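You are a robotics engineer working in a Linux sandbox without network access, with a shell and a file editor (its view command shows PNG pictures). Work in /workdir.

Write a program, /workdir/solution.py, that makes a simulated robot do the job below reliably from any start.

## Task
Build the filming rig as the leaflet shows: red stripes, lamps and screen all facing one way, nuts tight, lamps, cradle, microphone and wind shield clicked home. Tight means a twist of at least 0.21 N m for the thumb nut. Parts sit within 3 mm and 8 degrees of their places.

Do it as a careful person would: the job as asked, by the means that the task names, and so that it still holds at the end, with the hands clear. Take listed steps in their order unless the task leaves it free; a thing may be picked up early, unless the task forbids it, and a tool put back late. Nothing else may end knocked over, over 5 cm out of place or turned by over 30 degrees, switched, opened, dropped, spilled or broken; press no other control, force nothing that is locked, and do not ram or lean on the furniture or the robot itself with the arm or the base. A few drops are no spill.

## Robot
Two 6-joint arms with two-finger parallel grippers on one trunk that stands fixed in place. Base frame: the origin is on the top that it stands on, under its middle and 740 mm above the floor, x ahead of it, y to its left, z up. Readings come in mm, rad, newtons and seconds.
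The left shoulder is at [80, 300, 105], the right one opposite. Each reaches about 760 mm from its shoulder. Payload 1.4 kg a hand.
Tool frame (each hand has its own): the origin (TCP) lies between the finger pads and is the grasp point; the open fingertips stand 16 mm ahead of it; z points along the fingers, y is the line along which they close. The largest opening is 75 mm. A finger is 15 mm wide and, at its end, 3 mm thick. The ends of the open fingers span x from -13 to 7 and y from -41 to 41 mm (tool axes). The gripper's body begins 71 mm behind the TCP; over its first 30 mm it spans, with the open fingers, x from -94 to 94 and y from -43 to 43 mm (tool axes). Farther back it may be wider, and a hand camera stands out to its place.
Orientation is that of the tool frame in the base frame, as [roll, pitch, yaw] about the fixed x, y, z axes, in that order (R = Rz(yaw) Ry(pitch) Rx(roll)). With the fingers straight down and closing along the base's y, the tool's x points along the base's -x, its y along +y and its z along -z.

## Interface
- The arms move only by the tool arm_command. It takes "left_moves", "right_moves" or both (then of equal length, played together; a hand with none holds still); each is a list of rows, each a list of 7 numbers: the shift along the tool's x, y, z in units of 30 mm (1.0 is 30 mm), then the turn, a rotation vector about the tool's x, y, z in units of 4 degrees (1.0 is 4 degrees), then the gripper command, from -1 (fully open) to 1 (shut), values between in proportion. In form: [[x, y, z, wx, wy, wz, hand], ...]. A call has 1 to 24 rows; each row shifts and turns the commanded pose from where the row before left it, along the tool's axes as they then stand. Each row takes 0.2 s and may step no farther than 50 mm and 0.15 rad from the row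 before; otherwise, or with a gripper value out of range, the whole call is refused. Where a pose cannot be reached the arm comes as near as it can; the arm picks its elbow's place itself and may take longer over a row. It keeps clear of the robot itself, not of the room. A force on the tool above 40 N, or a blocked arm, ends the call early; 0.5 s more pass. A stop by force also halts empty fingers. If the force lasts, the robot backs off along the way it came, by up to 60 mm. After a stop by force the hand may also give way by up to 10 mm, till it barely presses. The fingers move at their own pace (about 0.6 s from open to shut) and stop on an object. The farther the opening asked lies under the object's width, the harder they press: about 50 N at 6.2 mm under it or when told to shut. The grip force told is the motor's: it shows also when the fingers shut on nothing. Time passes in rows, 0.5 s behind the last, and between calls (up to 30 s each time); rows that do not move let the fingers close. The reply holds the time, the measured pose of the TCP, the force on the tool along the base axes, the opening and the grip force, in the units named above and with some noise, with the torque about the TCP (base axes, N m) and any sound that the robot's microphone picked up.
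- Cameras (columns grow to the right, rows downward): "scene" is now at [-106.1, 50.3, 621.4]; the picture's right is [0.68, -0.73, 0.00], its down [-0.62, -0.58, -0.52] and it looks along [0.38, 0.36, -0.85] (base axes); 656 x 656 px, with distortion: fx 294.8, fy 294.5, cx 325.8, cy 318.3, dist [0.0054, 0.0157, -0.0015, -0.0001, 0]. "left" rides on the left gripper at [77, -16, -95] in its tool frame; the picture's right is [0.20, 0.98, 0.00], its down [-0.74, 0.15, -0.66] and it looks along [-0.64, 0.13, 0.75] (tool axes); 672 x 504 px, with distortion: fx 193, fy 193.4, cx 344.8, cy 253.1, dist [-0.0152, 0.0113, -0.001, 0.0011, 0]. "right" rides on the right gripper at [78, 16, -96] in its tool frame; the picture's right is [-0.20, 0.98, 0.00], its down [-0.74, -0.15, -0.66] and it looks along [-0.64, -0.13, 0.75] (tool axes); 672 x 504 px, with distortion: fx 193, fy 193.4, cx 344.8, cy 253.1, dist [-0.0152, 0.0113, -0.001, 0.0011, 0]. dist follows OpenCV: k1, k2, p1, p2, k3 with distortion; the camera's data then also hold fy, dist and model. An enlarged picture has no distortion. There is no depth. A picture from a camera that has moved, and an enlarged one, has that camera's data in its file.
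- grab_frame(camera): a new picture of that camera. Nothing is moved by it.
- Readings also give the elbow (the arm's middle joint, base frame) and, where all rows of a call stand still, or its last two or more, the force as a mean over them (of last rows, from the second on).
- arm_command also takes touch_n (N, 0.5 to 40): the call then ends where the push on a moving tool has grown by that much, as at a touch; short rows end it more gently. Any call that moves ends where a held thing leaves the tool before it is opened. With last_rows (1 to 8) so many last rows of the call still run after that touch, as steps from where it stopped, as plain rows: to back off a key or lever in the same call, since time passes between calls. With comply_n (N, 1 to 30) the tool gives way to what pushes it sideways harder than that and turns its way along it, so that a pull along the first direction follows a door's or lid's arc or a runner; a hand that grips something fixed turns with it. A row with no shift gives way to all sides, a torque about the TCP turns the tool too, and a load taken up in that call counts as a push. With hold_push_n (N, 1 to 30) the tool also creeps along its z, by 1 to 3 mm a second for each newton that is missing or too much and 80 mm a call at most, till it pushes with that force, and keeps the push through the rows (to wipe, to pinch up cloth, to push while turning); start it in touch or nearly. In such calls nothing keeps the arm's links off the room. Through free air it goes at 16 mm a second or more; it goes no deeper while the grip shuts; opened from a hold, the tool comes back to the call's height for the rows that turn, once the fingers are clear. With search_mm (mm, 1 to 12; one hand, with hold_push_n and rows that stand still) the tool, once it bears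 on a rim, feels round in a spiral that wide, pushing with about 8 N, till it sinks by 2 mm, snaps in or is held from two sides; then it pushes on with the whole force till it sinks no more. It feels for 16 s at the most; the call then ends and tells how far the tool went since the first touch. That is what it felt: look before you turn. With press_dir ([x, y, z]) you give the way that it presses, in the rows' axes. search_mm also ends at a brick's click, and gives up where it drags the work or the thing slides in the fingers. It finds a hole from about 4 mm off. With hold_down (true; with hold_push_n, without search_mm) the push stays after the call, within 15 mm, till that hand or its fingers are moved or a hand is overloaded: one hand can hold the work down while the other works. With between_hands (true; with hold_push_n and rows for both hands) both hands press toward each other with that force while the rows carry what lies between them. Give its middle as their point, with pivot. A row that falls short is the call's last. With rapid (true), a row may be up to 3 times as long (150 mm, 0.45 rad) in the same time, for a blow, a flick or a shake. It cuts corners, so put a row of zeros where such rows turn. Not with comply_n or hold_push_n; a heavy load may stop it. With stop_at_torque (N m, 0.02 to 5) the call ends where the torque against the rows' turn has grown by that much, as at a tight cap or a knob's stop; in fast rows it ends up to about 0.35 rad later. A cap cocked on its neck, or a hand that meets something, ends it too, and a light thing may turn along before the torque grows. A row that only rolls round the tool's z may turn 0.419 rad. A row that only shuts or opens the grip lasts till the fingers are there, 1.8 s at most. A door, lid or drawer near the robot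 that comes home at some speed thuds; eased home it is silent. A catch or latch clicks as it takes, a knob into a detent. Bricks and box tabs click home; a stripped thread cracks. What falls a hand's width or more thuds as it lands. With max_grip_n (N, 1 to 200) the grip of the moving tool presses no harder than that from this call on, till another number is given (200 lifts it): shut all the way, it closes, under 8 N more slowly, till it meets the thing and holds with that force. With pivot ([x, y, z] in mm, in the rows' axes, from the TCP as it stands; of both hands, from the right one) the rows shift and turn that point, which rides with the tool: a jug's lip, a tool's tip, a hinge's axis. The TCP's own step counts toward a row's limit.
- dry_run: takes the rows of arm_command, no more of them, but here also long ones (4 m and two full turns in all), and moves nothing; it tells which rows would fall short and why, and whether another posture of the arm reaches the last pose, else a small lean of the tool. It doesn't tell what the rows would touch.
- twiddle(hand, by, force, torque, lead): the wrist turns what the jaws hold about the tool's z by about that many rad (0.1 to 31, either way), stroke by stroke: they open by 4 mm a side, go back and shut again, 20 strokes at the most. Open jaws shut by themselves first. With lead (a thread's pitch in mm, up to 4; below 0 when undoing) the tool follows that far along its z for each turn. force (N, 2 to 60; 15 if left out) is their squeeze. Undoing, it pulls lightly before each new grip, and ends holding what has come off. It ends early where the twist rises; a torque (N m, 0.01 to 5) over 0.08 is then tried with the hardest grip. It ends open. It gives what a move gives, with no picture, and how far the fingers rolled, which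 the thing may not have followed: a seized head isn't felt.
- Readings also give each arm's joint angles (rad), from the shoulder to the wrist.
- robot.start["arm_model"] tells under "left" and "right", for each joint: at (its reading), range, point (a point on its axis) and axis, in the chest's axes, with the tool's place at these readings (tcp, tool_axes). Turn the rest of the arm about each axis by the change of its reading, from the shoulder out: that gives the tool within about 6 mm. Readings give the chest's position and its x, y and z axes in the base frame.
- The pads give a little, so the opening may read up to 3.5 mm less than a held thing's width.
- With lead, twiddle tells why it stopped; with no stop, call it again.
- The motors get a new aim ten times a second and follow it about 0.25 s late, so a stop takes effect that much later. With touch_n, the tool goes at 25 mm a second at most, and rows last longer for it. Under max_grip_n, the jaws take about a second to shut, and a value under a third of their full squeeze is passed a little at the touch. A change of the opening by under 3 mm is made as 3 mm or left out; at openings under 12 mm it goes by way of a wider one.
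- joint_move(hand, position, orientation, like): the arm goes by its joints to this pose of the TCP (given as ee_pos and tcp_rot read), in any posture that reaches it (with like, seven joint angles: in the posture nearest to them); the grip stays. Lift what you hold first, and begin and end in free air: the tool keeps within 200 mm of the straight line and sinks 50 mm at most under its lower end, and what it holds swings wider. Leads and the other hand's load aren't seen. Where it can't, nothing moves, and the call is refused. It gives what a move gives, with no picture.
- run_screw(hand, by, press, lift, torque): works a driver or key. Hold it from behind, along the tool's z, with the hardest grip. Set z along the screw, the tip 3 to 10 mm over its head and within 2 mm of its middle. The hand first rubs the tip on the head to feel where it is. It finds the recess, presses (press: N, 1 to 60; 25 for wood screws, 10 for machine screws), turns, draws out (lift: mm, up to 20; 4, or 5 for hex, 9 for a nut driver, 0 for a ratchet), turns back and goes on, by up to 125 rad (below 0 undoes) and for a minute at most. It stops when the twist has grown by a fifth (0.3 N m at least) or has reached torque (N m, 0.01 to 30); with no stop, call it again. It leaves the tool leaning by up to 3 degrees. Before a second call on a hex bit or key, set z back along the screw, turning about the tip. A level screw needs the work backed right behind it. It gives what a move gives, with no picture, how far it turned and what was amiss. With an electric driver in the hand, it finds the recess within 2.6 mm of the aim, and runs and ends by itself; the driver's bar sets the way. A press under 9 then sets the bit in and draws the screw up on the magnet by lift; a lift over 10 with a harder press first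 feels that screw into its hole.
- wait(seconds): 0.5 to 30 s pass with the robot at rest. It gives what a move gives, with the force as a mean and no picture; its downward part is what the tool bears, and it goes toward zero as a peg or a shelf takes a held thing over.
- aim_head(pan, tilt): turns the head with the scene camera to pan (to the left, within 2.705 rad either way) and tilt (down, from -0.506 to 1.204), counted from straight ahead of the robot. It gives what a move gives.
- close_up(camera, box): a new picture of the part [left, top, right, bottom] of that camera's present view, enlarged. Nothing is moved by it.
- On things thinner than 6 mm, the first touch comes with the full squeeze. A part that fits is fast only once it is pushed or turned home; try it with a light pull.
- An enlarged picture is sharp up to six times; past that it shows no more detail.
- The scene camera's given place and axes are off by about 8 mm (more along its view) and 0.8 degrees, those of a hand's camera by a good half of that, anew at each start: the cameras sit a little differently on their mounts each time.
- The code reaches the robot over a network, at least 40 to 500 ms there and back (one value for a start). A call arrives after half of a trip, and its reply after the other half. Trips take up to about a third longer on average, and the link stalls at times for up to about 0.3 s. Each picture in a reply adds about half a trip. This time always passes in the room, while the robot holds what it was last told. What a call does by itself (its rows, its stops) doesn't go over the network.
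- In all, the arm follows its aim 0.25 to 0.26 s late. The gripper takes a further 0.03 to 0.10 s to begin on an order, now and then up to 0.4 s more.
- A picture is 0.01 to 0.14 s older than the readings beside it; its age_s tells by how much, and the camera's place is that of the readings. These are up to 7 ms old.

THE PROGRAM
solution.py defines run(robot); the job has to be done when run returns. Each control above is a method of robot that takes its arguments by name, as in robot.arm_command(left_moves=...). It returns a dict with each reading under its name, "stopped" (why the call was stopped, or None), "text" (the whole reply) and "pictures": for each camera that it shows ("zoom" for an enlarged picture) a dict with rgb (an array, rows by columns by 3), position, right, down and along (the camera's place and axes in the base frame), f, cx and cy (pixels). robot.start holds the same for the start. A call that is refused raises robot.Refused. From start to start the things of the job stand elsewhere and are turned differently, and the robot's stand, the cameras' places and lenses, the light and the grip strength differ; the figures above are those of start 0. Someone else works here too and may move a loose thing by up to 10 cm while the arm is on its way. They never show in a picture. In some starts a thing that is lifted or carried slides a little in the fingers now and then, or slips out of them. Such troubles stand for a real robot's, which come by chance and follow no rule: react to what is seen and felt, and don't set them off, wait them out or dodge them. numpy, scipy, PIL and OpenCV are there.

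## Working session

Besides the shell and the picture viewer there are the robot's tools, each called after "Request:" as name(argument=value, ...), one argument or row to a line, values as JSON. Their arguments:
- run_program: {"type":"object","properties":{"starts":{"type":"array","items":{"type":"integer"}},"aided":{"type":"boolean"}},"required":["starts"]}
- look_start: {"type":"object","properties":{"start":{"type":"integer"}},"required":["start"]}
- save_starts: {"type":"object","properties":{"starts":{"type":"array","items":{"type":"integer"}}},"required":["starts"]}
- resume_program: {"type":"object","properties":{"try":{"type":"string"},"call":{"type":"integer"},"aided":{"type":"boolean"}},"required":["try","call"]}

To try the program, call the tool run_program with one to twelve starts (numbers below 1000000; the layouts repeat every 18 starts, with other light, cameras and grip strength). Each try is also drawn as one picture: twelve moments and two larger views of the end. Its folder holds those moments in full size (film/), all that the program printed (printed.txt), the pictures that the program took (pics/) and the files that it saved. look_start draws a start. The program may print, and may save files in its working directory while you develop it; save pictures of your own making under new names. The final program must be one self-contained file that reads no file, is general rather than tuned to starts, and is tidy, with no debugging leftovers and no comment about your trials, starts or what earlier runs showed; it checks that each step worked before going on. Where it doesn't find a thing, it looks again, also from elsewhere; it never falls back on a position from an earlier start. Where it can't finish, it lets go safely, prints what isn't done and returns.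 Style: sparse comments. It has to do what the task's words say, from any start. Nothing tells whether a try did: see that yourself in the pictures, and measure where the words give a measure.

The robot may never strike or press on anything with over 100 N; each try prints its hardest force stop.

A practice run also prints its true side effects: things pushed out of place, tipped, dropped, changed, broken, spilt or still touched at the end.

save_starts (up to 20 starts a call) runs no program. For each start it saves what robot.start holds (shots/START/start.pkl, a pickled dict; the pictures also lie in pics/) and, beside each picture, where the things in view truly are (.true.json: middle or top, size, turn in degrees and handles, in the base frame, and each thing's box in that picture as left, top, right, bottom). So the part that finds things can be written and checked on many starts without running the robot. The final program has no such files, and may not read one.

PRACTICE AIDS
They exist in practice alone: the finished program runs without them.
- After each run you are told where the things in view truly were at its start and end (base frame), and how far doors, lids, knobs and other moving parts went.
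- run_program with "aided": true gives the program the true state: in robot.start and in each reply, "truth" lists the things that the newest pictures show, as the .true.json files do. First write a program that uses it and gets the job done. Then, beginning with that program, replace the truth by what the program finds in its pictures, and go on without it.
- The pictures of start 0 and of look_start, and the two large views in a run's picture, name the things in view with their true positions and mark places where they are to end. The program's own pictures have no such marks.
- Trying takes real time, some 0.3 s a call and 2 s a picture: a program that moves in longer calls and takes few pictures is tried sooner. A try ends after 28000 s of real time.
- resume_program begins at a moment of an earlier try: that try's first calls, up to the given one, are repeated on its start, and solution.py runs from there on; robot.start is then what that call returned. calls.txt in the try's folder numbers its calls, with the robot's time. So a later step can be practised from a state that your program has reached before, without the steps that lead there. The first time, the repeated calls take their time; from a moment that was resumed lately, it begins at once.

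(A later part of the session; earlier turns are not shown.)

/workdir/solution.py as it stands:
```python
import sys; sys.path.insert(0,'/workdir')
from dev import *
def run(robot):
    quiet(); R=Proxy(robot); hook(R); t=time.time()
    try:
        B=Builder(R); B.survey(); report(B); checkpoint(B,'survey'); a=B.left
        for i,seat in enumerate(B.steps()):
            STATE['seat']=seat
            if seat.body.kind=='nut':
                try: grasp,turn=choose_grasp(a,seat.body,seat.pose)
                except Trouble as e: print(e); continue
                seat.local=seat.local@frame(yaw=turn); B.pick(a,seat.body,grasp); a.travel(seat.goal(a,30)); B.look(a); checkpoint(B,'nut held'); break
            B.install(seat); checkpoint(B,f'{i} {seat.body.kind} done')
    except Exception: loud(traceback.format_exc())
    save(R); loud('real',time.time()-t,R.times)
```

```bash
cd /workdir
sed -n '/== .*microphone done/,$p' runs/015_start0/dev.txt | grep -v "fit \(base\|tray\).* 0\.[6-9]\|pick/\|settle/\|let_go" | sed 's/install\///; s/move\/follow//; s/ at \[[^]]*\]//' | cut -c1-130 | head -210
```

```text
== [69] t=133 1 microphone done
   [71] fit shield+0 0.60 moved [-0.3 -1.  -1.7] 0.3deg 0.1s
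   [73] fit shield+0 0.22 moved [ 0. -0.  0.] 0.0deg 0.1s
   [75] fit shield+0 0.18 moved [-0. -0. -0.] 0.0deg 0.1s
   [79] fit shield+0 0.20 moved [-0. -0. -0.] 0.0deg 0.1s
  [80] t153 enter/travel F [0. 1. 1.] gap 24.4 OFF [-0.3 -1.7 40. ] [-0.1  0.   0.1]
   [81] fit shield+0 0.21 moved [-0. -0. -0.] 0.0deg 0.1s
  [82] t155 enter/ F [-1. -0. -0.] gap 27.9 OFF [-0.9 -1.1 31.9] [-0.   0.2 -0.1]
   [83] fit shield+0 0.30 moved [ 0. -0. -0.] 0.0deg 0.1s
  [84] t157 enter/ F [3. 1. 1.] gap 32.6 OFF [-0.5  0.4 27.1] [-0.1  0.1  0. ]
   [85] fit shield+0 0.41 moved [0.5 0.5 0.6] 0.2deg 0.1s
  [86] t159 enter/ F [ 1. -0.  0.] gap 32.6 OFF [-0.8  0.2 24.7] [ 0.   0.5 -0.1]
  [87] t160 enter/ F [ 0.  0. -0.] gap 32.6 OFF [ 0.2 -0.3 24.4] [-0.   0.3 -0.1]
  [88] t161 enter/ F [ 2.  0. -1.] gap 32.6 OFF [ 0.8 -0.  17.5] [ 0.1 -0.5 -0.1]
  [89] t163 push_home/ F [2. 0. 2.] gap 32.6 OFF [ 0.4 -0.2  1.1] [ 0.3 -0.8  0.1]
  [90] t164 push_home/ F [1. 0. 6.] gap 32.6 OFF [0.7 0.  0.6] [ 0.2 -0.9  0.1]
  [91] t165 push_home/ F [-0.  1.  1.] gap 32.6 OFF [0.3 0.3 1.2] [ 0.2 -0.9  0.1]
  [95] t173 press_on/grip F [ 0. -0. -0.] gap 9.1
  [97] t176 press_on/ F [0. 0. 1.] gap 9.1
  [98] t177 press_on/ F [1. 1. 8.] gap 9.1
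  [99] t178 press_on/ F [-0.  0. 13.] gap 9.1
   [100] SOUND heard snap
  [100] t178 press_on/ F [ 0.  1. 20.] gap 9.1 heard: snap
  [101] t180 press_on/ F [-1. -1. -1.] gap 9.1
== [102] t=180 2 shield done
   [113] fit tube+0 0.82 moved [-0.4 -1.   0.1] 0.9deg 0.1s
  [115] t205 enter/travel F [-1.  0. -3.] gap 20.9 OFF [  1.    1.  126.4] [-0.1 -0.3 -0.1]
   [116] fit tube+0 0.81 moved [-0.  -0.  -0.1] 0.2deg 0.1s
  [117] t207 enter/ F [ 2. -0.  2.] gap 20.9 OFF [ -0.9  -0.8 118.2] [-0.6  0.4  0. ]
   [118] fit tube+0 0.84 moved [-0.   0.1  0.1] 0.1deg 0.1s
  [119] t209 enter/ F [ 2. -1.  2.] gap 20.9 OFF [ -1.1  -0.2 114.3] [-0.2  0.1  0. ]
   [120] fit tube+0 0.88 moved [-0.  0.  0.] 0.0deg 0.0s
  [121] t211 enter/ F [0. 0. 1.] gap 20.9 OFF [ -0.5  -0.7 112.7] [ 0.1 -0.1  0. ]
  [122] t212 enter/ F [0. 0. 0.] gap 20.9 OFF [  0.2  -0.5 112.3] [ 0.1 -0.3  0.1]
  [123] t213 enter/ F [ 0. -0.  0.] gap 20.9 OFF [  0.2  -0.4 104.1] [ 0.1  0.4 -0. ]
  [125] t220 push_home/ F [ 1. -1.  2.] gap 20.9 OFF [-0.   0.7  2.1] [ 0.5 -0.  -0. ]
  [126] t221 push_home/ F [-0.  0.  6.] gap 20.9 OFF [-0.1  0.5  0.8] [0.2 0.2 0.1]
  [127] t222 push_home/ F [-2.  1.  0.] gap 20.9 OFF [0.5 0.3 1.1] [ 0.4  0.2 -0.1]
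== [130] t=226 3 tube done
   [142] fit tube+0 0.85 moved [0.  0.1 0.1] 0.3deg 0.0s
  [143] t250 enter/travel F [1. 2. 1.] gap 20.9 OFF [ -0.4   0.8 124.9] [-0.   0.1  0.2]
   [144] fit tube+0 0.87 moved [ 0.1  0.1 -0.1] 0.1deg 0.0s
  [145] t252 enter/ F [0. 1. 1.] gap 20.9 OFF [ -1.7  -1.9 117.4] [-0.6  0.5  0.1]
   [146] fit tube+0 0.88 moved [-0.1 -0.   0.1] 0.0deg 0.0s
  [147] t254 enter/ F [-1.  1.  1.] gap 20.9 OFF [ -0.1  -0.5 115.3] [-0.2  0.1  0.2]
   [148] fit tube+0 0.90 moved [-0.1  0.   0. ] 0.0deg 0.0s
  [149] t256 enter/ F [2. 2. 1.] gap 20.9 OFF [  0.2   0.4 112.1] [ 0.3 -0.2 -0. ]
  [150] t258 enter/ F [ 0. -0.  1.] gap 20.9 OFF [  0.3  -0.3 104.6] [ 0.1 -0.3 -0.1]
  [152] t264 push_home/ F [1. 1. 2.] gap 20.9 OFF [ 0.3 -0.4  0.6] [ 0.  -0.4 -0.2]
  [153] t265 push_home/ F [1. 1. 4.] gap 20.9 OFF [ 1.  -1.2  0.5] [-0.1 -0.4 -0.1]
  [154] t266 push_home/ F [-1. -1. -1.] gap 20.9 OFF [-0.1 -0.3  0.9] [ 0.  -0.4 -0. ]
== [157] t=271 4 tube done
   [159] fit bar+0 0.85 moved [-0.3 -0.5  0.1] 0.1deg 0.1s
   [161] fit bar+0 0.82 moved [-0.2  0.3 -0.1] 0.1deg 0.2s
   [163] fit bar+0 0.82 moved [-0.2 -0.  -0.2] 0.1deg 0.2s
   [168] fit bar+0 0.75 moved [-0.3 -0.2 -0.3] 0.4deg 0.1s
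  [169] t292 enter/travel F [ 1.  1. -3.] gap 35.8 OFF [ 1.   1.9 41.7] [ 0.1 -1.1 -0.2]
   [170] fit bar+0 0.72 moved [-0.   0.  -0.1] 0.1deg 0.1s
  [171] t294 enter/ F [-1.  1. -4.] gap 35.8 OFF [-0.1  0.9 35.6] [ 0.1  0.5 -0.3]
   [172] fit bar+0 0.73 moved [-0.   0.  -0.1] 0.1deg 0.1s
  [173] t296 enter/ F [ 2.  2. -2.] gap 35.8 OFF [-0.1  0.6 33.3] [0.  0.5 0.1]
   [174] fit bar+0 0.73 moved [-0.  0. -0.] 0.0deg 0.1s
  [175] t298 enter/ F [ 2.  0. -4.] gap 35.8 OFF [-0.2  0.3 31.4] [-0.1  0.5 -0.1]
  [176] t299 enter/ F [ 1. -0. -3.] gap 35.8 OFF [-1.   0.5 24.3] [ 0.3  0.1 -0. ]
  [177] t301 push_home/ F [ 0. -1. -2.] gap 35.8 OFF [-0.6 -0.3  1.6] [ 0.5 -0.7 -0.1]
  [178] t302 push_home/ F [2. 1. 1.] gap 35.8 OFF [-1.2  0.6  0.8] [ 0.6 -0.4 -0. ]
  [179] t303 push_home/ F [-1. -1. -3.] gap 35.8 OFF [-1.4  0.2  1.2] [ 0.3 -0.4  0.2]
== [182] t=306 5 bar done
no way to hold the nut
no way to hold the nut
   [193] fit cradle+0 0.70 moved [-0.2 -0.1 -0.7] 0.3deg 0.2s
  [194] t328 enter/travel F [1. 1. 1.] gap 58.9 OFF [ 1.8  0.5 28.9] [-0.4  0.1 -0.2]
   [195] fit cradle+0 0.72 moved [-0.1  0.  -0. ] 0.1deg 0.2s
  [196] t330 enter/ F [2. 0. 0.] gap 58.9 OFF [-1.  -0.8 20.8] [-0.6  0.7  0.1]
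   [197] fit cradle+0 0.79 moved [-0.   0.1  0.2] 0.1deg 0.3s
  [198] t332 enter/ F [-0.  0. -2.] gap 58.9 OFF [ 0.2 -0.9 16.2] [ 0.  -0.1 -0.3]
   [199] fit cradle+0 0.82 moved [0.  0.  0.1] 0.0deg 0.2s
  [200] t334 enter/ F [1. 1. 2.] gap 58.9 OFF [-0.4 -0.3 14.5] [ 0.1 -0.1 -0.1]
  [201] t336 enter/ F [ 1. -1. -0.] gap 58.9 OFF [-0.1 -0.7  7.6] [-0.1 -0.2 -0. ]
  [202] t337 push_home/ F [-0.  2.  4.] gap 58.9 OFF [ 0.2 -0.7  1.5] [-0.1 -0.2 -0.1]
  [203] t338 push_home/ F [ 1.  2. 13.] gap 58.9 OFF [ 0.1 -4.4 -0.5] [-1.2  0.2 -0.1]
  [204] t339 push_home/ F [ 1.  1. 18.] gap 58.9 OFF [-0.7 -7.5 -0.7] [-2.1  0.2 -0.3]
   [205] SOUND heard snap
  [205] t341 push_home/ F [ 3.  3. 25.] gap 58.9 OFF [ -0.8 -10.5  -3.2] [-2.8  0.3 -0.5] heard: snap
  [206] t342 push_home/ F [-2.  2.  5.] gap 58.9 OFF [ 0.7 -1.1  0.3] [-0.1 -0.6  0.1]
== [209] t=345 8 cradle done
   [220] fit lamp+0 0.81 moved [ 0.8 -0.4  0.5] 0.5deg 0.2s
  [221] t369 enter/travel F [-0.  0. -1.] gap 53.6 OFF [-0.4  1.9 29.5] [-0.  -0.4  0.2]
   [222] fit lamp+0 0.76 moved [ 1.4 -0.1 -1.2] 1.2deg 0.2s
  [223] t371 enter/ F [ 0. -0.  0.] gap 53.6 OFF [-1.5  2.  21.2] [ 0.2  0.3 -0.1]
   [224] fit lamp+0 0.83 moved [0.1 0.1 0.4] 0.5deg 0.2s
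  [225] t373 enter/ F [2. 0. 1.] gap 53.6 OFF [ 0.2 -0.2 17.2] [-0.2 -0.   0.1]
   [226] fit lamp+0 0.84 moved [ 0.  -0.   0.1] 0.2deg 0.2s
  [227] t375 enter/ F [2. 1. 1.] gap 53.6 OFF [-0.5 -0.5 13.3] [ 0.1  0.5 -0. ]
  [228] t376 enter/ F [-0. -1.  0.] gap 53.6 OFF [ 0.1  0.4 13.2] [-0.1  0.  -0.1]
  [229] t378 enter/ F [-1. -1. -1.] gap 53.6 OFF [-0.4 -0.4  6.3] [-0.1  0.  -0.1]
  [230] t379 push_home/ F [1. 1. 3.] gap 53.6 OFF [ 0.5 -1.2  1.9] [-0.2 -0.1 -0.2]
  [231] t380 push_home/ F [ 2.  0. 10.] gap 53.6 OFF [-0.5 -1.2 -1.4] [0.1 0.6 0. ]
  [232] t381 push_home/ F [ 2. -1. 14.] gap 53.6 OFF [-1.7 -0.7 -3.3] [ 0.4  1.  -0.1]
   [233] SOUND heard snap
  [233] t382 push_home/ F [-0. -3. 22.] gap 53.6 OFF [-3.3 -0.  -5.3] [ 0.5  1.6 -0.2] heard: snap
  [234] t383 push_home/ F [-1.  1.  4.] gap 53.6 OFF [-0.3 -0.5  1. ] [-0.2 -1.1 -0. ]
== [237] t=387 9 lamp done
   [247] fit tray+1 0.00 moved [-0.  0.  0.] 0.0deg 0.1s
   [247] fit lamp+0 0.80 moved [ 0.1 -0.   0.2] 0.2deg 0.1s
  [248] t406 enter/travel F [-0. -2.  1.] gap 53.5
  [249] t411 enter/travel F [ 0. -2. -4.] gap 53.5 OFF [  8.3   9.1 117.1] [12.7 -8.5  0.2]
  [250] t413 enter/travel F [-3. -3. -3.] gap 53.5 OFF [ 2.4 -2.2 28.1] [-0.3 -0.  -0. ]
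   [251] fit lamp+0 0.79 moved [ 0.1 -0.  -0.1] 0.1deg 0.1s
  [252] t415 enter/ F [ 0. -1.  0.] gap 53.5 OFF [ 1.3 -1.9 19.1] [-0.8  0.3  0.2]
   [253] fit lamp+0 0.83 moved [0.1 0.  0.2] 0.2deg 0.2s
  [254] t417 enter/ F [ 0.  1. -0.] gap 53.5 OFF [ 0.6 -0.8 15.4] [-0.4  0.1 -0.2]
   [255] fit lamp+0 0.83 moved [ 0. -0.  0.] 0.1deg 0.2s
  [256] t419 enter/ F [-0.  1.  1.] gap 53.5 OFF [ 0.9 -1.5 13.2] [-0.1  0.1 -0.5]
  [257] t420 enter/ F [ 0.  0. -0.] gap 53.5 OFF [ 0.1 -0.6 13. ] [ 0.2 -0.1 -0. ]
  [258] t422 enter/ F [0. 1. 0.] gap 53.5 OFF [-0.2 -0.2  6.9] [ 0.1 -0.1 -0. ]
  [259] t423 push_home/ F [0. 3. 4.] gap 53.5 OFF [ 0.7 -0.9  1.6] [ 0.  -0.  -0.1]
  [260] t424 push_home/ F [ 2.  2. 12.] gap 53.5 OFF [-0.3 -1.1  0.8] [-0.2  0.1  0. ]
   [261] SOUND heard snap
  [261] t425 push_home/ F [ 1.  1. 19.] gap 53.5 OFF [-1.2 -1.9 -2.4] [-0.9  0.2  0.1] heard: snap
  [262] t426 push_home/ F [ 0. -2. -2.] gap 53.5 OFF [-0.7 -0.2  0.6] [-0.1 -0.   0.1]
== [265] t=430 10 lamp done
   [276] fit battery+0 0.87 moved [ 0.3 -0.4  0.1] 0.4deg 0.0s
  [277] t453 enter/travel F [ 0.  2. -1.] gap 35.0 OFF [-0.9  0.5 63.5] [-0.1  0.3  0.2]
   [278] fit battery+0 0.87 moved [ 0. -0.  0.] 0.1deg 0.0s
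  [279] t456 enter/ F [ 0.  1. -1.] gap 35.0 OFF [-1.2  0.6 55.1] [ 0.1  0.3 -0.2]
   [280] fit battery+0 0.76 moved [-0.   0.1  0. ] 0.1deg 0.1s
  [281] t457 enter/ F [-1. -1.  0.] gap 35.0 OFF [-0.2 -0.  51. ] [0.3 0.5 0. ]
   [282] fit battery+0 0.76 moved [-0.  0.  0.] 0.1deg 0.1s
  [283] t459 enter/ F [ 1. -0.  0.] gap 35.0 OFF [ 0.1 -0.2 49.4] [ 0.   0.1 -0. ]
  [284] t462 enter/ F [0. 0. 0.] gap 35.0 OFF [ 0.9 -0.2 30.9] [0.1 0.  0.1]
  [285] t464 push_home/ F [-0. -2.  3.] gap 35.0 OFF [ 0.6  0.  13.7] [-0.1  0.1  0.2]
  [286] t465 push_home/ F [-0.  0. -0.] gap 35.0 OFF [ 0.5  0.  13.5] [-0.   0.1  0.2]
== [289] t=467 11 battery done
   [299] fit battery+0 0.85 moved [ 0.4 -0.3  0.3] 0.3deg 0.1s
  [300] t484 enter/travel F [ 0.  1. -1.] gap 35.0
  [301] t489 enter/travel F [ 0. -2. -2.] gap 35.0 OFF [  7.9  11.2 114.9] [16.1 -9.8  0.3]
  [302] t491 enter/travel F [-1. -1. -1.] gap 35.0 OFF [ 3.  -1.1 63.8] [ 2.9 -1.8 -0.1]
   [303] fit battery+0 0.85 moved [-0.1 -0.  -0. ] 0.1deg 0.0s
  [304] t493 enter/ F [-0. -1. -1.] gap 35.0 OFF [ 2.3 -0.9 58.1] [ 1.7 -1.2 -0. ]
   [305] fit battery+0 0.73 moved [-0.   0.1  0. ] 0.2deg 0.1s
  [306] t495 enter/ F [ 1. -1. -0.] gap 35.0 OFF [ 1.4 -2.  50.9] [ 0.9 -0.9 -0.1]
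   [307] fit battery+0 0.75 moved [0.  0.1 0. ] 0.1deg 0.1s
  [308] t496 enter/ F [-0.  0. -1.] gap 35.0 OFF [ 0.4 -0.9 48.2] [ 0.5 -0.3  0.1]
  [309] t497 enter/ F [0. 1. 2.] gap 35.0 OFF [-0.2  0.2 48.5] [ 0.9 -0.3 -0.2]
  [310] t500 enter/ F [-0.  1.  0.] gap 35.0 OFF [-0.  -0.1 31.3] [-0.1 -0.  -0.1]
  [311] t501 push_home/ F [0. 2. 1.] gap 35.0 OFF [ 0.1 -0.2 18.7] [-0.5  0.1 -0. ]
  [312] t502 push_home/ F [ 0.  1. -0.] gap 35.0 OFF [-0.1 -0.2 17.4] [-0.6  0.1  0. ]
== [315] t=505 12 battery done
   [329] fit filter+0 0.90 moved [ 1.7 -0.3  0.1] 1.2deg 0.0s
  [330] t530 enter/travel F [ 1.  1. -1.] gap 44.9 OFF [ 1.   0.7 63.5] [0.4 0.2 0.2]
   [331] fit filter+0 0.83 moved [-1.3  0.1 -0.4] 1.7deg 0.1s
  [332] t533 enter/ F [1. 1. 3.] gap 44.9 OFF [-0.2  0.5 56. ] [0.3 0.7 0. ]
   [333] fit filter+0 0.94 moved [1.8 0.4 0.5] 3.1deg 0.1s
  [334] t535 enter/ F [-1. -2.  0.] gap 44.9 OFF [ 1.   0.7 52.3] [-0.2 -0.4  0.4]
   [335] fit filter+0 0.94 moved [-0.  0. -0.] 0.0deg 0.1s
  [336] t536 enter/ F [0. 1. 2.] gap 44.9 OFF [ 0.8  0.8 49.5] [ 0.2 -0.2 -0.2]
  [337] t538 enter/ F [-0.  1. -0.] gap 44.9 OFF [ 0.5  0.6 49.4] [ 0.2 -0.1 -0.2]
  [338] t539 enter/ F [-0.  0.  1.] gap 44.9 OFF [ 0.  -2.1 49.1] [-0.3 -0.1  0. ]
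  [339] t540 enter/ F [ 0.  0. -0.] gap 44.9 OFF [-0.1 -2.  49. ] [-0.3 -0.  -0. ]
  [340] t541 enter/ F [ 0. -2.  2.] gap 44.9 OFF [ 1.4  1.  41.8] [0.  0.  0.2]
  [341] t544 push_home/ F [ 1. -1.  1.] gap 44.9 OFF [ 1.6  0.6 17.3] [-0.   0.   0.2]
  [342] t544 push_home/ F [ 1. -1.  1.] gap 44.9 OFF [ 1.6  0.8 17.1] [0.  0.1 0.2]
== [345] t=547 13 filter done
   [355] fit filter+0 0.94 moved [ 0.7 -0.3  0. ] 0.4deg 0.0s
  [356] t565 enter/travel F [ 0.  0. -1.] gap 44.9
  [357] t570 enter/travel F [1. 0. 1.] gap 44.9 OFF [ 0.9 -1.  62.2] [-0.4  0.7  0.1]
   [358] fit filter+0 0.89 moved [-0.1 -0.1 -0.1] 0.1deg 0.0s
  [359] t572 enter/ F [-1.  2.  1.] gap 44.9 OFF [ 0.4 -0.6 55.2] [-0.4  0.8  0.2]
   [360] fit base+12 0.49 moved [-0.4  0.4 -0.3] 0.1deg 0.3s
   [360] fit filter+0 0.94 moved [-0.   0.   0.1] 0.1deg 0.0s
  [361] t574 enter/ F [-0.  2.  0.] gap 44.9 OFF [ 1.  -1.6 52.7] [-0.1 -0.1 -0.3]
   [362] fit base+12 0.49 moved [-0.1  0.3 -0. ] 0.0deg 0.2s
   [362] fit filter+0 0.98 moved [-1.1  0.   1. ] 1.6deg 0.1s
  [363] t575 enter/ F [-0.  2.  2.] gap 44.9 OFF [-0.6  0.  48.6] [-0.2  0.2 -0. ]
  [364] t577 enter/ F [-0.  3.  2.] gap 44.9 OFF [ 0.9 -1.3 42.5] [ 0.2 -0.2 -0.1]
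  [365] t579 push_home/ F [0. 1. 1.] gap 44.9 OFF [ 0.9 -0.8 15.8] [-0.3 -0.1  0. ]
  [366] t580 push_home/ F [0. 1. 0.] gap 44.9 OFF [ 0.9 -0.8 15.8] [-0.3 -0.1  0. ]
== [369] t=583 14 filter done
   [380] fit phone+0 0.93 moved [-0.6 -0.4  0. ] 1.3deg 0.1s
  [381] t606 enter/travel F [-2.  1. -6.] gap 8.3
  [382] t608 enter/travel F [ 1. -0.  0.] gap 8.3 OFF [-0.  -2.  34.8] [-0.3  0.9 -0.2]
   [383] fit phone+0 0.94 moved [ 0.1 -0.   0.2] 0.1deg 0.0s
  [384] t610 enter/ F [1. 0. 0.] gap 8.3 OFF [-0.3 -2.9 26.2] [-0.5  1.   0.1]
   [385] fit phone+0 0.86 moved [-0.   0.1  0.2] 0.1deg 0.0s
  [386] t612 enter/ F [ 0. -0. -1.] gap 8.3 OFF [-0.7 -1.1 23.7] [-0.1  0.5  0.1]
   [387] fit phone+0 0.87 moved [ 0.  -0.   0.1] 0.1deg 0.0s
  [388] t614 enter/ F [ 0. -0. -1.] gap 8.3 OFF [-0.3  1.3 21.9] [-0.   0.3  0.1]
  [389] t615 enter/ F [1. 0. 1.] gap 8.3 OFF [-0.1  0.6 21.3] [ 0.  -0.   0.1]
  [390] t617 enter/ F [ 0.  1. -0.] gap 8.3 OFF [-0.1 -0.2 12.5] [ 0. -0.  0.]
  [391] t618 push_home/ F [ 2. -0.  1.] gap 8.3 OFF [0.2 0.1 2. ] [ 0.2 -0.4  0.1]
  [392] t619 push_home/ F [1. 2. 6.] gap 8.3 OFF [ 0.4 -0.3  1.5] [-0.1 -0.5 -0.1]
  [393] t620 push_home/ F [0. 0. 0.] gap 8.3 OFF [ 0.7 -0.5  1.8] [ 0.1 -0.6 -0.3]
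== [396] t=624 15 phone done
real 1106.7146866321564 {'arm_command': array([277.  , 819.33]), 'grab_frame': array([ 63.  , 104.36]), 'close_up': array([56. , 8
```

View /workdir/runs/015_start0/film.png

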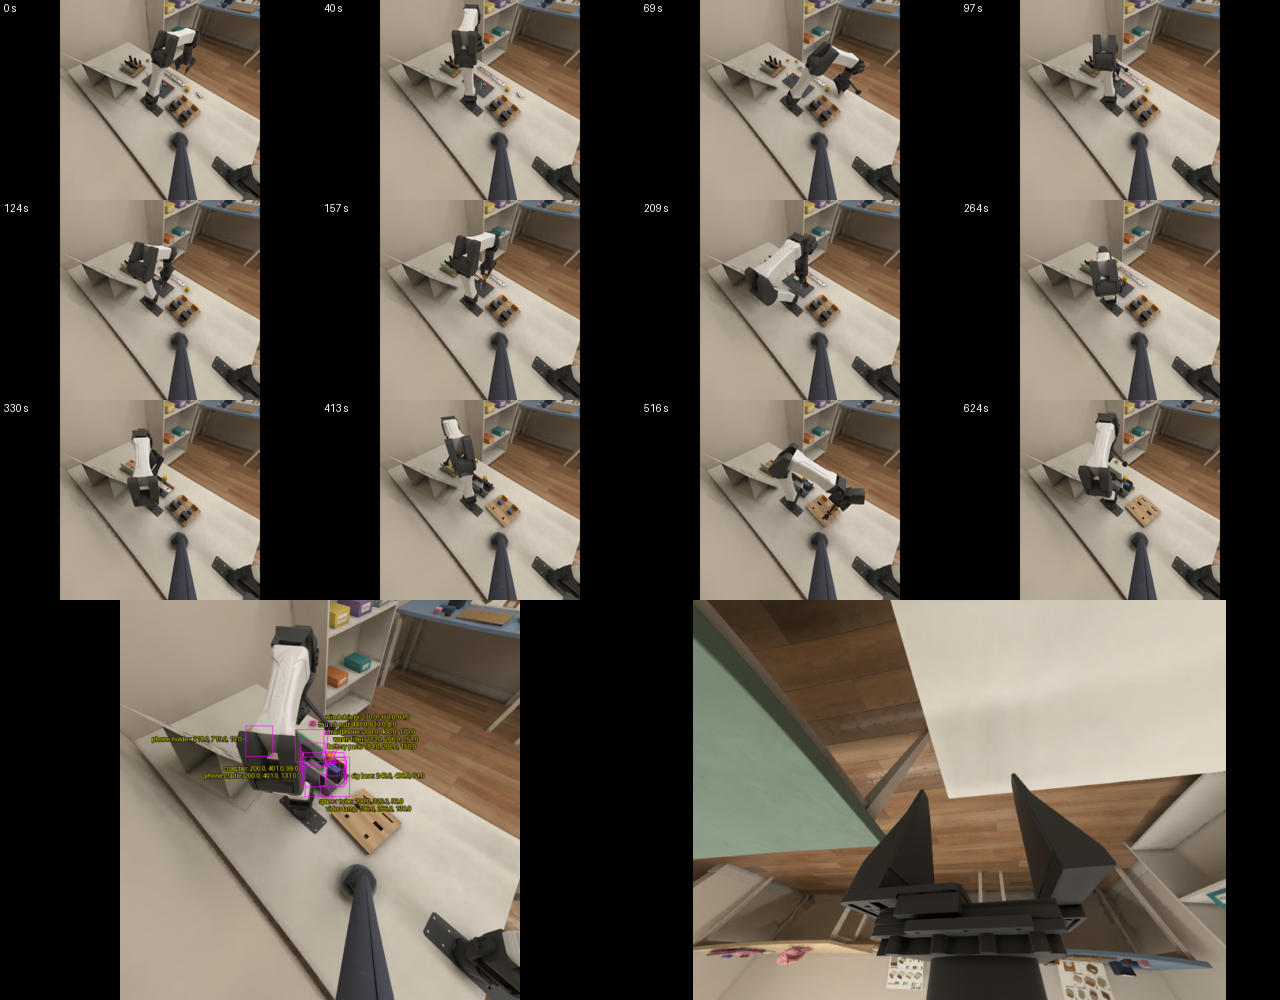

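```bash
cd /workdir; ls; wc -l src/*.py dev.py solution.py
```

```text
__pycache__
build.sh
bundle.pkl
bundle.py
cams.pkl
core.py
dev.py
devlib.py
fing.pkl
geo.py
kin.py
lay.py
old
ov.py
pics
plan_t.py
rep.py
runs
sheet.py
shots
solution.py
src
start0
stiff.py
t1.py
t2.py
t3.py
t4.py
t5.py
t6.py
t7.py
t8.py
t9.py
viz.py
   80 src/10_math.py
  149 src/20_shape.py
  106 src/25_models.py
  153 src/30_vision.py
   76 src/40_arm.py
  204 src/50_world.py
  194 src/55_motion.py
  149 src/60_eye.py
   97 src/65_grasp.py
  225 src/70_task.py
  133 dev.py
   15 solution.py
 1581 total
```

```bash
cd /workdir; cat src/10_math.py src/20_shape.py src/25_models.py
```

```text
"""Builds the filming rig with the left arm.

The arm's readings are only roughly true, so every part is found by fitting its edges to the hand
camera's pictures, and a held part is steered by where it is seen relative to its seat.
Lengths are in mm. In a part's frame x is its front, z is up and the origin is at its underside.
"""
from dataclasses import dataclass, replace
from functools import cache
from itertools import pairwise

import cv2
import numpy as np
from scipy.linalg import block_diag
from scipy.spatial import ConvexHull
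from scipy.spatial.transform import Rotation

EX, EY, EZ = np.eye(3)
DEG = np.pi / 180
norm = np.linalg.norm


def unit(v):
    v = np.asarray(v, float)
    return v / np.maximum(norm(v, axis=-1, keepdims=True), 1e-9)


def rot(w):
    return cv2.Rodrigues(np.asarray(w, float))[0]


def rotvec(R):
    return Rotation.from_matrix(R).as_rotvec()


def frame(p=(0, 0, 0), R=None, yaw=0.0):
    T = np.eye(4)
    T[:3, :3] = rot(EZ * yaw * DEG) if R is None else R
    T[:3, 3] = p
    return T


def inv(T):
    return frame(-T[:3, :3].T @ T[:3, 3], T[:3, :3].T)


def apply(T, points):
    return np.asarray(points, float) @ T[:3, :3].T + T[:3, 3]


def shifted(T, d):
    return frame(T[:3, 3] + d, T[:3, :3])


def twisted(T, twist, about):
    """T shifted by twist[:3] and turned by twist[3:] about a point, in base axes."""
    R = rot(twist[3:])
    return frame(about + R @ (T[:3, 3] - about) + twist[:3], R @ T[:3, :3])


def between(A, B):
    """The twist about A's origin that takes A to B."""
    return np.r_[B[:3, 3] - A[:3, 3], rotvec(B[:3, :3] @ A[:3, :3].T)]


def carrier(T):
    """Takes a twist in T's own frame to one about the base frame's origin."""
    R = T[:3, :3]
    return np.block([[R, np.cross(np.eye(3), T[:3, 3]) @ R], [np.zeros((3, 3)), R]])


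def yaw_of(T):
    return np.arctan2(T[1, 0], T[0, 0]) / DEG


def lean_of(T):
    return np.arccos(np.clip(T[2, 2], -1, 1)) / DEG


def wrap(angle, period=360.0):
    return (angle + period / 2) % period - period / 2
PAINTS = ("any", "dark", "grey", "light", "red", "wood", "blue", "orange", "brass", "yellow", "mint")


class Shape:
    """Edges to look for, and convex solids that hide what is behind them."""

    def __init__(self, step=1.5, pitch=6.0):
        self.step, self.pitch = step, pitch
        self.rows, self.solids, self.barrels, self.domes = [], [], [], []
        self.corners, self.skin = np.zeros((0, 3)), np.zeros((0, 3))

    def edge(self, points, along, inward, face, other_face, paint):
        """inward points from the edge into the face; other_face is the neighbouring face's normal."""
        n = len(points)
        parts = [np.broadcast_to(np.asarray(v, float), (n, 3)) for v in (points, along, inward, face, other_face)]
        self.rows.append(np.c_[np.hstack(parts), np.full(n, PAINTS.index(paint)), np.full(n, len(self.rows))])

    def line(self, a, b, inward, face, other_face, paint):
        a, b = np.asarray(a, float), np.asarray(b, float)
        n = int(np.clip(norm(b - a) / self.step, 2, 90))
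        points = a + np.outer((np.arange(n) + 1) / (n + 1), b - a)
        self.edge(points, unit(b - a), inward, face, other_face, paint)

    def solid(self, corners):
        corners = np.asarray(corners, float)
        hull = ConvexHull(corners)
        self.solids.append((np.unique(hull.equations.round(5), axis=0), corners))
        self.corners = np.vstack([self.corners, corners])
        points = []
        for a, b, c in corners[hull.simplices]:
            n = int(2 * max(norm(b - a), norm(c - a), norm(c - b)) / self.pitch) + 1
            i, j = np.triu_indices(n + 1)
            points.append(a + np.outer(i, b - a) / n + np.outer(n - j, c - a) / n)
        points = np.vstack(points)
        spaced = np.unique(np.floor(points / self.pitch), axis=0, return_index=True)[1]
        self.skin = np.vstack([self.skin, corners, points[spaced]])
        return self

    def box(self, x, y, z, paint=None, skip=()):
        """skip names faces ("x-") or edges ("x-z+") that show no edge."""
        span = np.array([x, y, z], float)
        self.solid([(a, b, c) for a in x for b in y for c in z])
        for i, j, k in ((0, 1, 2), (0, 2, 1), (1, 2, 0)) if paint else ():
            for si, sj in ((0, 0), (0, 1), (1, 0), (1, 1)):
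                names = "xyz"[i] + "-+"[si], "xyz"[j] + "-+"[sj]
                if not {names[0], names[1], names[0] + names[1]} & set(skip):
                    ends = np.zeros((2, 3))
                    ends[:, i], ends[:, j], ends[:, k] = span[i, si], span[j, sj], span[k]
                    ni, nj = np.eye(3)[i] * (2 * si - 1), np.eye(3)[j] * (2 * sj - 1)
                    self.line(ends[0], ends[1], -nj, ni, nj, paint)
        return self

    def patch(self, x, y, z, paint, face=EZ):
        """A flat rectangle; the coordinate along its face's normal is a single number."""
        span = np.array([np.broadcast_to(v, 2) for v in (x, y, z)], float)
        i, j = np.flatnonzero(span[:, 0] != span[:, 1])
        for u, v in ((i, j), (j, i)):
            for side in (0, 1):
                ends = span.T.copy()
                ends[:, u] = span[u, side]
                self.line(ends[0], ends[1], np.eye(3)[u] * (1 - 2 * side), face, face, paint)
        return self

    def circle(self, r, z, paint, at=(0, 0), face=EZ, rim=False):
        n = int(max(16, 2 * np.pi * r / self.step * 1.5)) // 4
        for quarter in range(4):
            a = (quarter + np.arange(n) / n) * np.pi / 2
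            out = np.c_[np.cos(a), np.sin(a), 0 * a]
            self.edge(np.r_[at, z] + r * out, np.cross(EZ, out), -out, face, out if rim else face, paint)
        return self

    def cylinder(self, r, z, paint=None, at=(0, 0), rims=(0, 1), hides=True):
        a = np.arange(12) * np.pi / 6
        if hides:
            self.solid([(at[0] + r * c, at[1] + r * s, h) for c, s in zip(np.cos(a), np.sin(a)) for h in z])
        if paint:
            self.barrels.append((r, z, at, PAINTS.index(paint)))
            for end in rims:
                self.circle(r, z[end], paint, at, EZ * (2 * end - 1), rim=True)
        return self

    def dome(self, profile, paint):
        """A convex round body, given by (radius, height) pairs; only its outline is looked for."""
        def rings(n, profile):
            a = np.arange(n) * 2 * np.pi / n
            return np.array([(r * c, r * s, z) for r, z in profile for c, s in zip(np.cos(a), np.sin(a))])
        self.domes.append((rings(48, profile), PAINTS.index(paint)))
        return self.solid(rings(12, profile))

    def outline(self, points, eye):
        middle = points.mean(0)
        p = (points - eye) @ np.linalg.svd([middle - eye])[2].T
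        ring = points[ConvexHull(p[:, 1:] / np.abs(p[:, :1])).vertices]
        sides = np.roll(ring, -1, 0) - ring
        ends = np.cumsum(norm(sides, axis=1))
        run = np.arange(0, ends[-1], self.step)
        i = np.searchsorted(ends, run)
        along = unit(sides[i])
        at = ring[i] + sides[i] - along * (ends[i] - run)[:, None]
        out = unit(np.cross(along, at - eye))
        out *= np.sign(((at - middle) * out).sum(1))[:, None]
        return at, along, out, np.floor(6 * run / ends[-1])

    def samples(self, eye):
        """Edge points that face the eye: point, tangent, way into the paint, outward normal, paint, edge."""
        t = np.vstack([np.zeros((0, 17)), *self.rows])
        ray = unit(eye - t[:, :3])
        first, second = (t[:, 9:12] * ray).sum(1), (t[:, 12:15] * ray).sum(1)
        flat = (t[:, 9:12] == t[:, 12:15]).all(1)
        inward = np.where(((second > first) & ~flat)[:, None], -t[:, 9:12], t[:, 6:9])
        sliver = (np.minimum(first, second) > 0) & (np.minimum(first, second) < 0.1)
        shown = (np.maximum(first, second) > 0.12) & ~sliver
        out = [np.c_[t[:, :6], inward, unit(t[:, 9:12] + t[:, 12:15]), t[:, 15:]][shown]]
        for k, (r, z, at, paint) in enumerate(self.barrels):
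            d = eye[:2] - at
            if norm(d) > 1.2 * r:
                n = int(max(3, (z[1] - z[0]) / self.step))
                for side in (0, 1):
                    a = np.arctan2(d[1], d[0]) + (2 * side - 1) * np.arccos(r / norm(d))
                    o = np.array([np.cos(a), np.sin(a), 0])
                    rows = np.tile(np.r_[np.r_[at, 0] + r * o, EZ, -o, o, paint, len(self.rows) + 2 * k + side], (n, 1))
                    rows[:, 2] = np.linspace(z[0], z[1], n + 2)[1:-1]
                    out.append(rows)
        for points, paint in self.domes:
            at, along, normal, sector = self.outline(points, eye)
            out.append(np.c_[at, along, -normal, normal, np.full(len(at), paint), 900 + sector])
        return np.vstack(out)

    def hides(self, points, eye, margin):
        """Which points lie behind this shape's solids, grown by the margin; all in its own frame."""
        hidden = np.zeros(len(points), bool)
        for planes, _ in self.solids:
            a = points @ planes[:, :3].T + planes[:, 3] - margin
            b = planes[:, :3] @ eye + planes[:, 3] - margin
            maybe = np.flatnonzero(~((a > 0) & (b > 0)).any(1) & ~hidden)
            a = a[maybe]
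            cut = a / np.where(np.abs(a - b) < 1e-9, 1e-9, a - b)
            hidden[maybe] = np.where(a > 0, cut, 0).max(1) < np.where(b > 0, cut, 1).min(1)
        return hidden

    def distance(self, points, most=30.0):
        """The least distance of some points from this shape's solids; below zero inside."""
        for planes, corners in self.solids:
            near = ((points > corners.min(0) - most) & (points < corners.max(0) + most)).all(1)
            if near.any():
                beyond = np.maximum(points[near] - corners.max(0), corners.min(0) - points[near]).clip(0)
                gap = (points[near] @ planes[:, :3].T + planes[:, 3]).max(1)
                most = min(most, np.where(gap > 0, np.maximum(gap, norm(beyond, axis=1)), gap).min())
        return most


POSTS = [(-40, -75), (-40, 75)]
SOCKET, BRACKET = (30, -50), (30, 45)


def both(half, middle=0.0):
    return middle - half, middle + half


def side(sign, a, b, middle=0.0):
    return sorted((middle + sign * a, middle + sign * b))


def base_shape():
    s = Shape().box(both(69.8), both(129.7), (0, 11.6), "grey").patch((58.7, 67.2), both(125.2), 12.6, "red")
    s.cylinder(11.9, (12, 25.7), at=SOCKET).circle(11.9, 25.7, "any", SOCKET).circle(6.3, 25.7, "any", SOCKET)
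    for post, k in zip(POSTS, (-1, 1)):
        s.cylinder(3.9, (12, 121), "any", post, rims=())
        s.box(both(19.5, BRACKET[0]), side(k, 27.2, 29.6, BRACKET[1]), (12, 17.2), "any", skip=("z-",))
        for j in (-1, 1):
            s.box(side(j, 17.1, 19.5, BRACKET[0]), side(k, 13.2, 27.2, BRACKET[1]), (12, 17.2), "any", skip=("z-",))
    return s


def bar_shape():
    s = Shape().box(both(17.7), both(159.8), (0, 14), "any").patch((12.9, 17.5), both(155.2), 14, "red")
    for y in (-135, 0, 135):
        s.patch(both(6.4), both(6.4, y), 14, "any")
    return s.circle(4.4, 14, "any", (0, -75)).circle(4.4, 14, "any", (0, 75))


def lamp_shape():
    s = Shape().box(both(5.9), both(5.9), (0, 12), "dark", skip=("z+",)).box(both(9), both(9), (12, 22))
    s.box((-9.8, 9.8), both(26.8), (22.2, 71.8), "dark", skip=("x+y-", "x+y+", "x+z-"))
    s.box((-25.9, -9.8), both(21.3), (22.2, 61.9), "dark", skip=("x+",)).patch((-23.1, -9.8), both(18.5), 61.9, "dark")
    s.box((9.8, 17.8), both(26.8), (22.2, 25), "dark", skip=("x-", "z+"))
    for k in (-1, 1):
        s.box((9.8, 17.8), side(k, 23.7, 26.8), (22.2, 71.8), "dark", skip=("x-",))
        s.box((14.9, 17.8), side(k, 20.5, 23.7), (25, 71.8), "dark", skip=("y" + "-+"[k > 0],))
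    return s


def cradle_shape():
    s = Shape().box(both(5.9), both(5.9), (0, 12), "dark", skip=("z+",)).box(both(9.8), both(9.8), (12, 35.5), "dark")
    s.box(both(5.3), both(74.9), (36.5, 40)).box((5.3, 8.6), both(74.9), (36.5, 47), "dark")
    s.box((-8.6, -5.3), both(74.9), (36.5, 52), "dark").box((-8.6, -5.3), both(29.9), (52, 74), "dark", skip=("z-",))
    for k in (-1, 1):
        s.box(both(8.6), side(k, 74.9, 77.8), (36.5, 57.9), "dark")
    return s


def battery_shape():
    s = Shape().box(both(5.8), both(17.8), (0, 53.9), "blue")
    for k in (-1, 1):
        s.patch(k * 5.9, both(17.8), (43, 49), "any", k * EX).patch(both(5.8), k * 17.9, (43, 49), "any", k * EY)
    return s


def finger_shape(k):
    """One finger in the tool's axes, with its pad in the plane y = 0."""
    s = Shape(pitch=4.0)
    middle = [(x, k * y, -10) for x in (-27, 6.5) for y in (0, 6)]
    s.solid(middle + [(x, k * y, z) for x, z in ((-8, 15), (0, 16), (6.5, 13)) for y in (0, 3)])
    s.solid(middle + [(x, k * y, z) for x in (-68, 6.5) for y in (0, 23) for z in (-52, -71)])
    for a, b, inward in FINGER_EDGES[k]:
        toward = unit(np.subtract((80, -17, -94), a))
        s.line(a, b, inward, toward, toward, "dark")
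    return s


FINGER_EDGES = {
    -1: [((6.24, -2.42, 11.56), (6.21, -5.68, -6.8), (-0.5, 1.1, -0.7)),
         ((6.63, -5.41, -10.84), (5.23, -24.37, -53.93), (-0.5, 1.1, -0.7)),
         ((4.82, -24.94, -55.19), (5.56, -24.44, -61.73), (-0.5, 1.1, -0.7)),
         ((6.07, -24.03, -62.92), (5.78, -6.03, -62.74), (0.7, -0.2, 0.7)),
         ((-3.81, 0.94, 12.25), (-68.63, -2.99, -52.41), (-0.2, -1, 0)),
         ((5.56, -5.12, -62.35), (-27.12, -5.14, -62.27), (0.2, 1, 0))],
    1: [((6.82, 1.33, 11.16), (6.88, 5.85, -13.41), (-0.9, -0.8, -0.7)),
        ((7.19, 6.49, -16.2), (7.13, 20.81, -49.71), (-0.9, -0.8, -0.7)),
        ((5.85, 22.39, -51.07), (6.03, 22.24, -68.43), (-0.9, -0.8, -0.7)),
        ((-7.63, -0.36, 13.77), (-53.76, 2.03, -39.75), (0.2, 1, 0)),
        ((3.94, -0.06, 14.89), (-5.44, 0.28, 15.58), (-0.5, 1.1, -0.7)),
        ((5.28, 21.89, -68.73), (5.81, -3.49, -69.04), (0.7, -0.2, 0.7))]}

SHAPES = {
    "base": base_shape(),
    "bar": bar_shape(),
    "lamp": lamp_shape(),
    "cradle": cradle_shape(),
    "battery": battery_shape(),
    "tray": Shape(pitch=20).box(both(85), both(95), (0, 19.8), "wood"),
    "filter": Shape().box(both(1.7), both(22.8), (0, 61.9), "orange"),
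    "phone": Shape().box(both(4.2), both(73.3), (0, 70.6), "any"),
    "tube": Shape().cylinder(10.85, (0, 80), "dark").circle(4.4, 80, "dark"),
    "microphone": Shape().cylinder(5.9, (0, 12), "any", rims=(0,)).cylinder(10.8, (12, 58), "any")
                         .cylinder(8.9, (58, 79.6), "grey", rims=(1,)),
    "shield": Shape().dome([(16.8, 0.2)] + [(8.9 + 8 * np.cos(a), 31.7 + 8 * np.sin(a)) for a in np.linspace(0, 1.57, 7)], "yellow"),
    "nut": Shape(1.0).cylinder(8, (0, 6)).cylinder(14.6, (5.8, 14.8), "brass").circle(3.9, 14.8, "any"),
    "remote": Shape().box(both(14.6), both(24.6), (0, 17.9), "any")
                     .circle(5.3, 18, "grey", (0, -11)).circle(5.3, 18, "grey", (0, 11)),
    "right finger": finger_shape(1),
    "left finger": finger_shape(-1),
    "tool": Shape(pitch=9).box((-94, 7), both(46), (-104, -71)).cylinder(34, (-190, -104), at=(-44, 0)),
    "camera": Shape(pitch=5).box(both(14), both(14), (-22, 4)),
}
```

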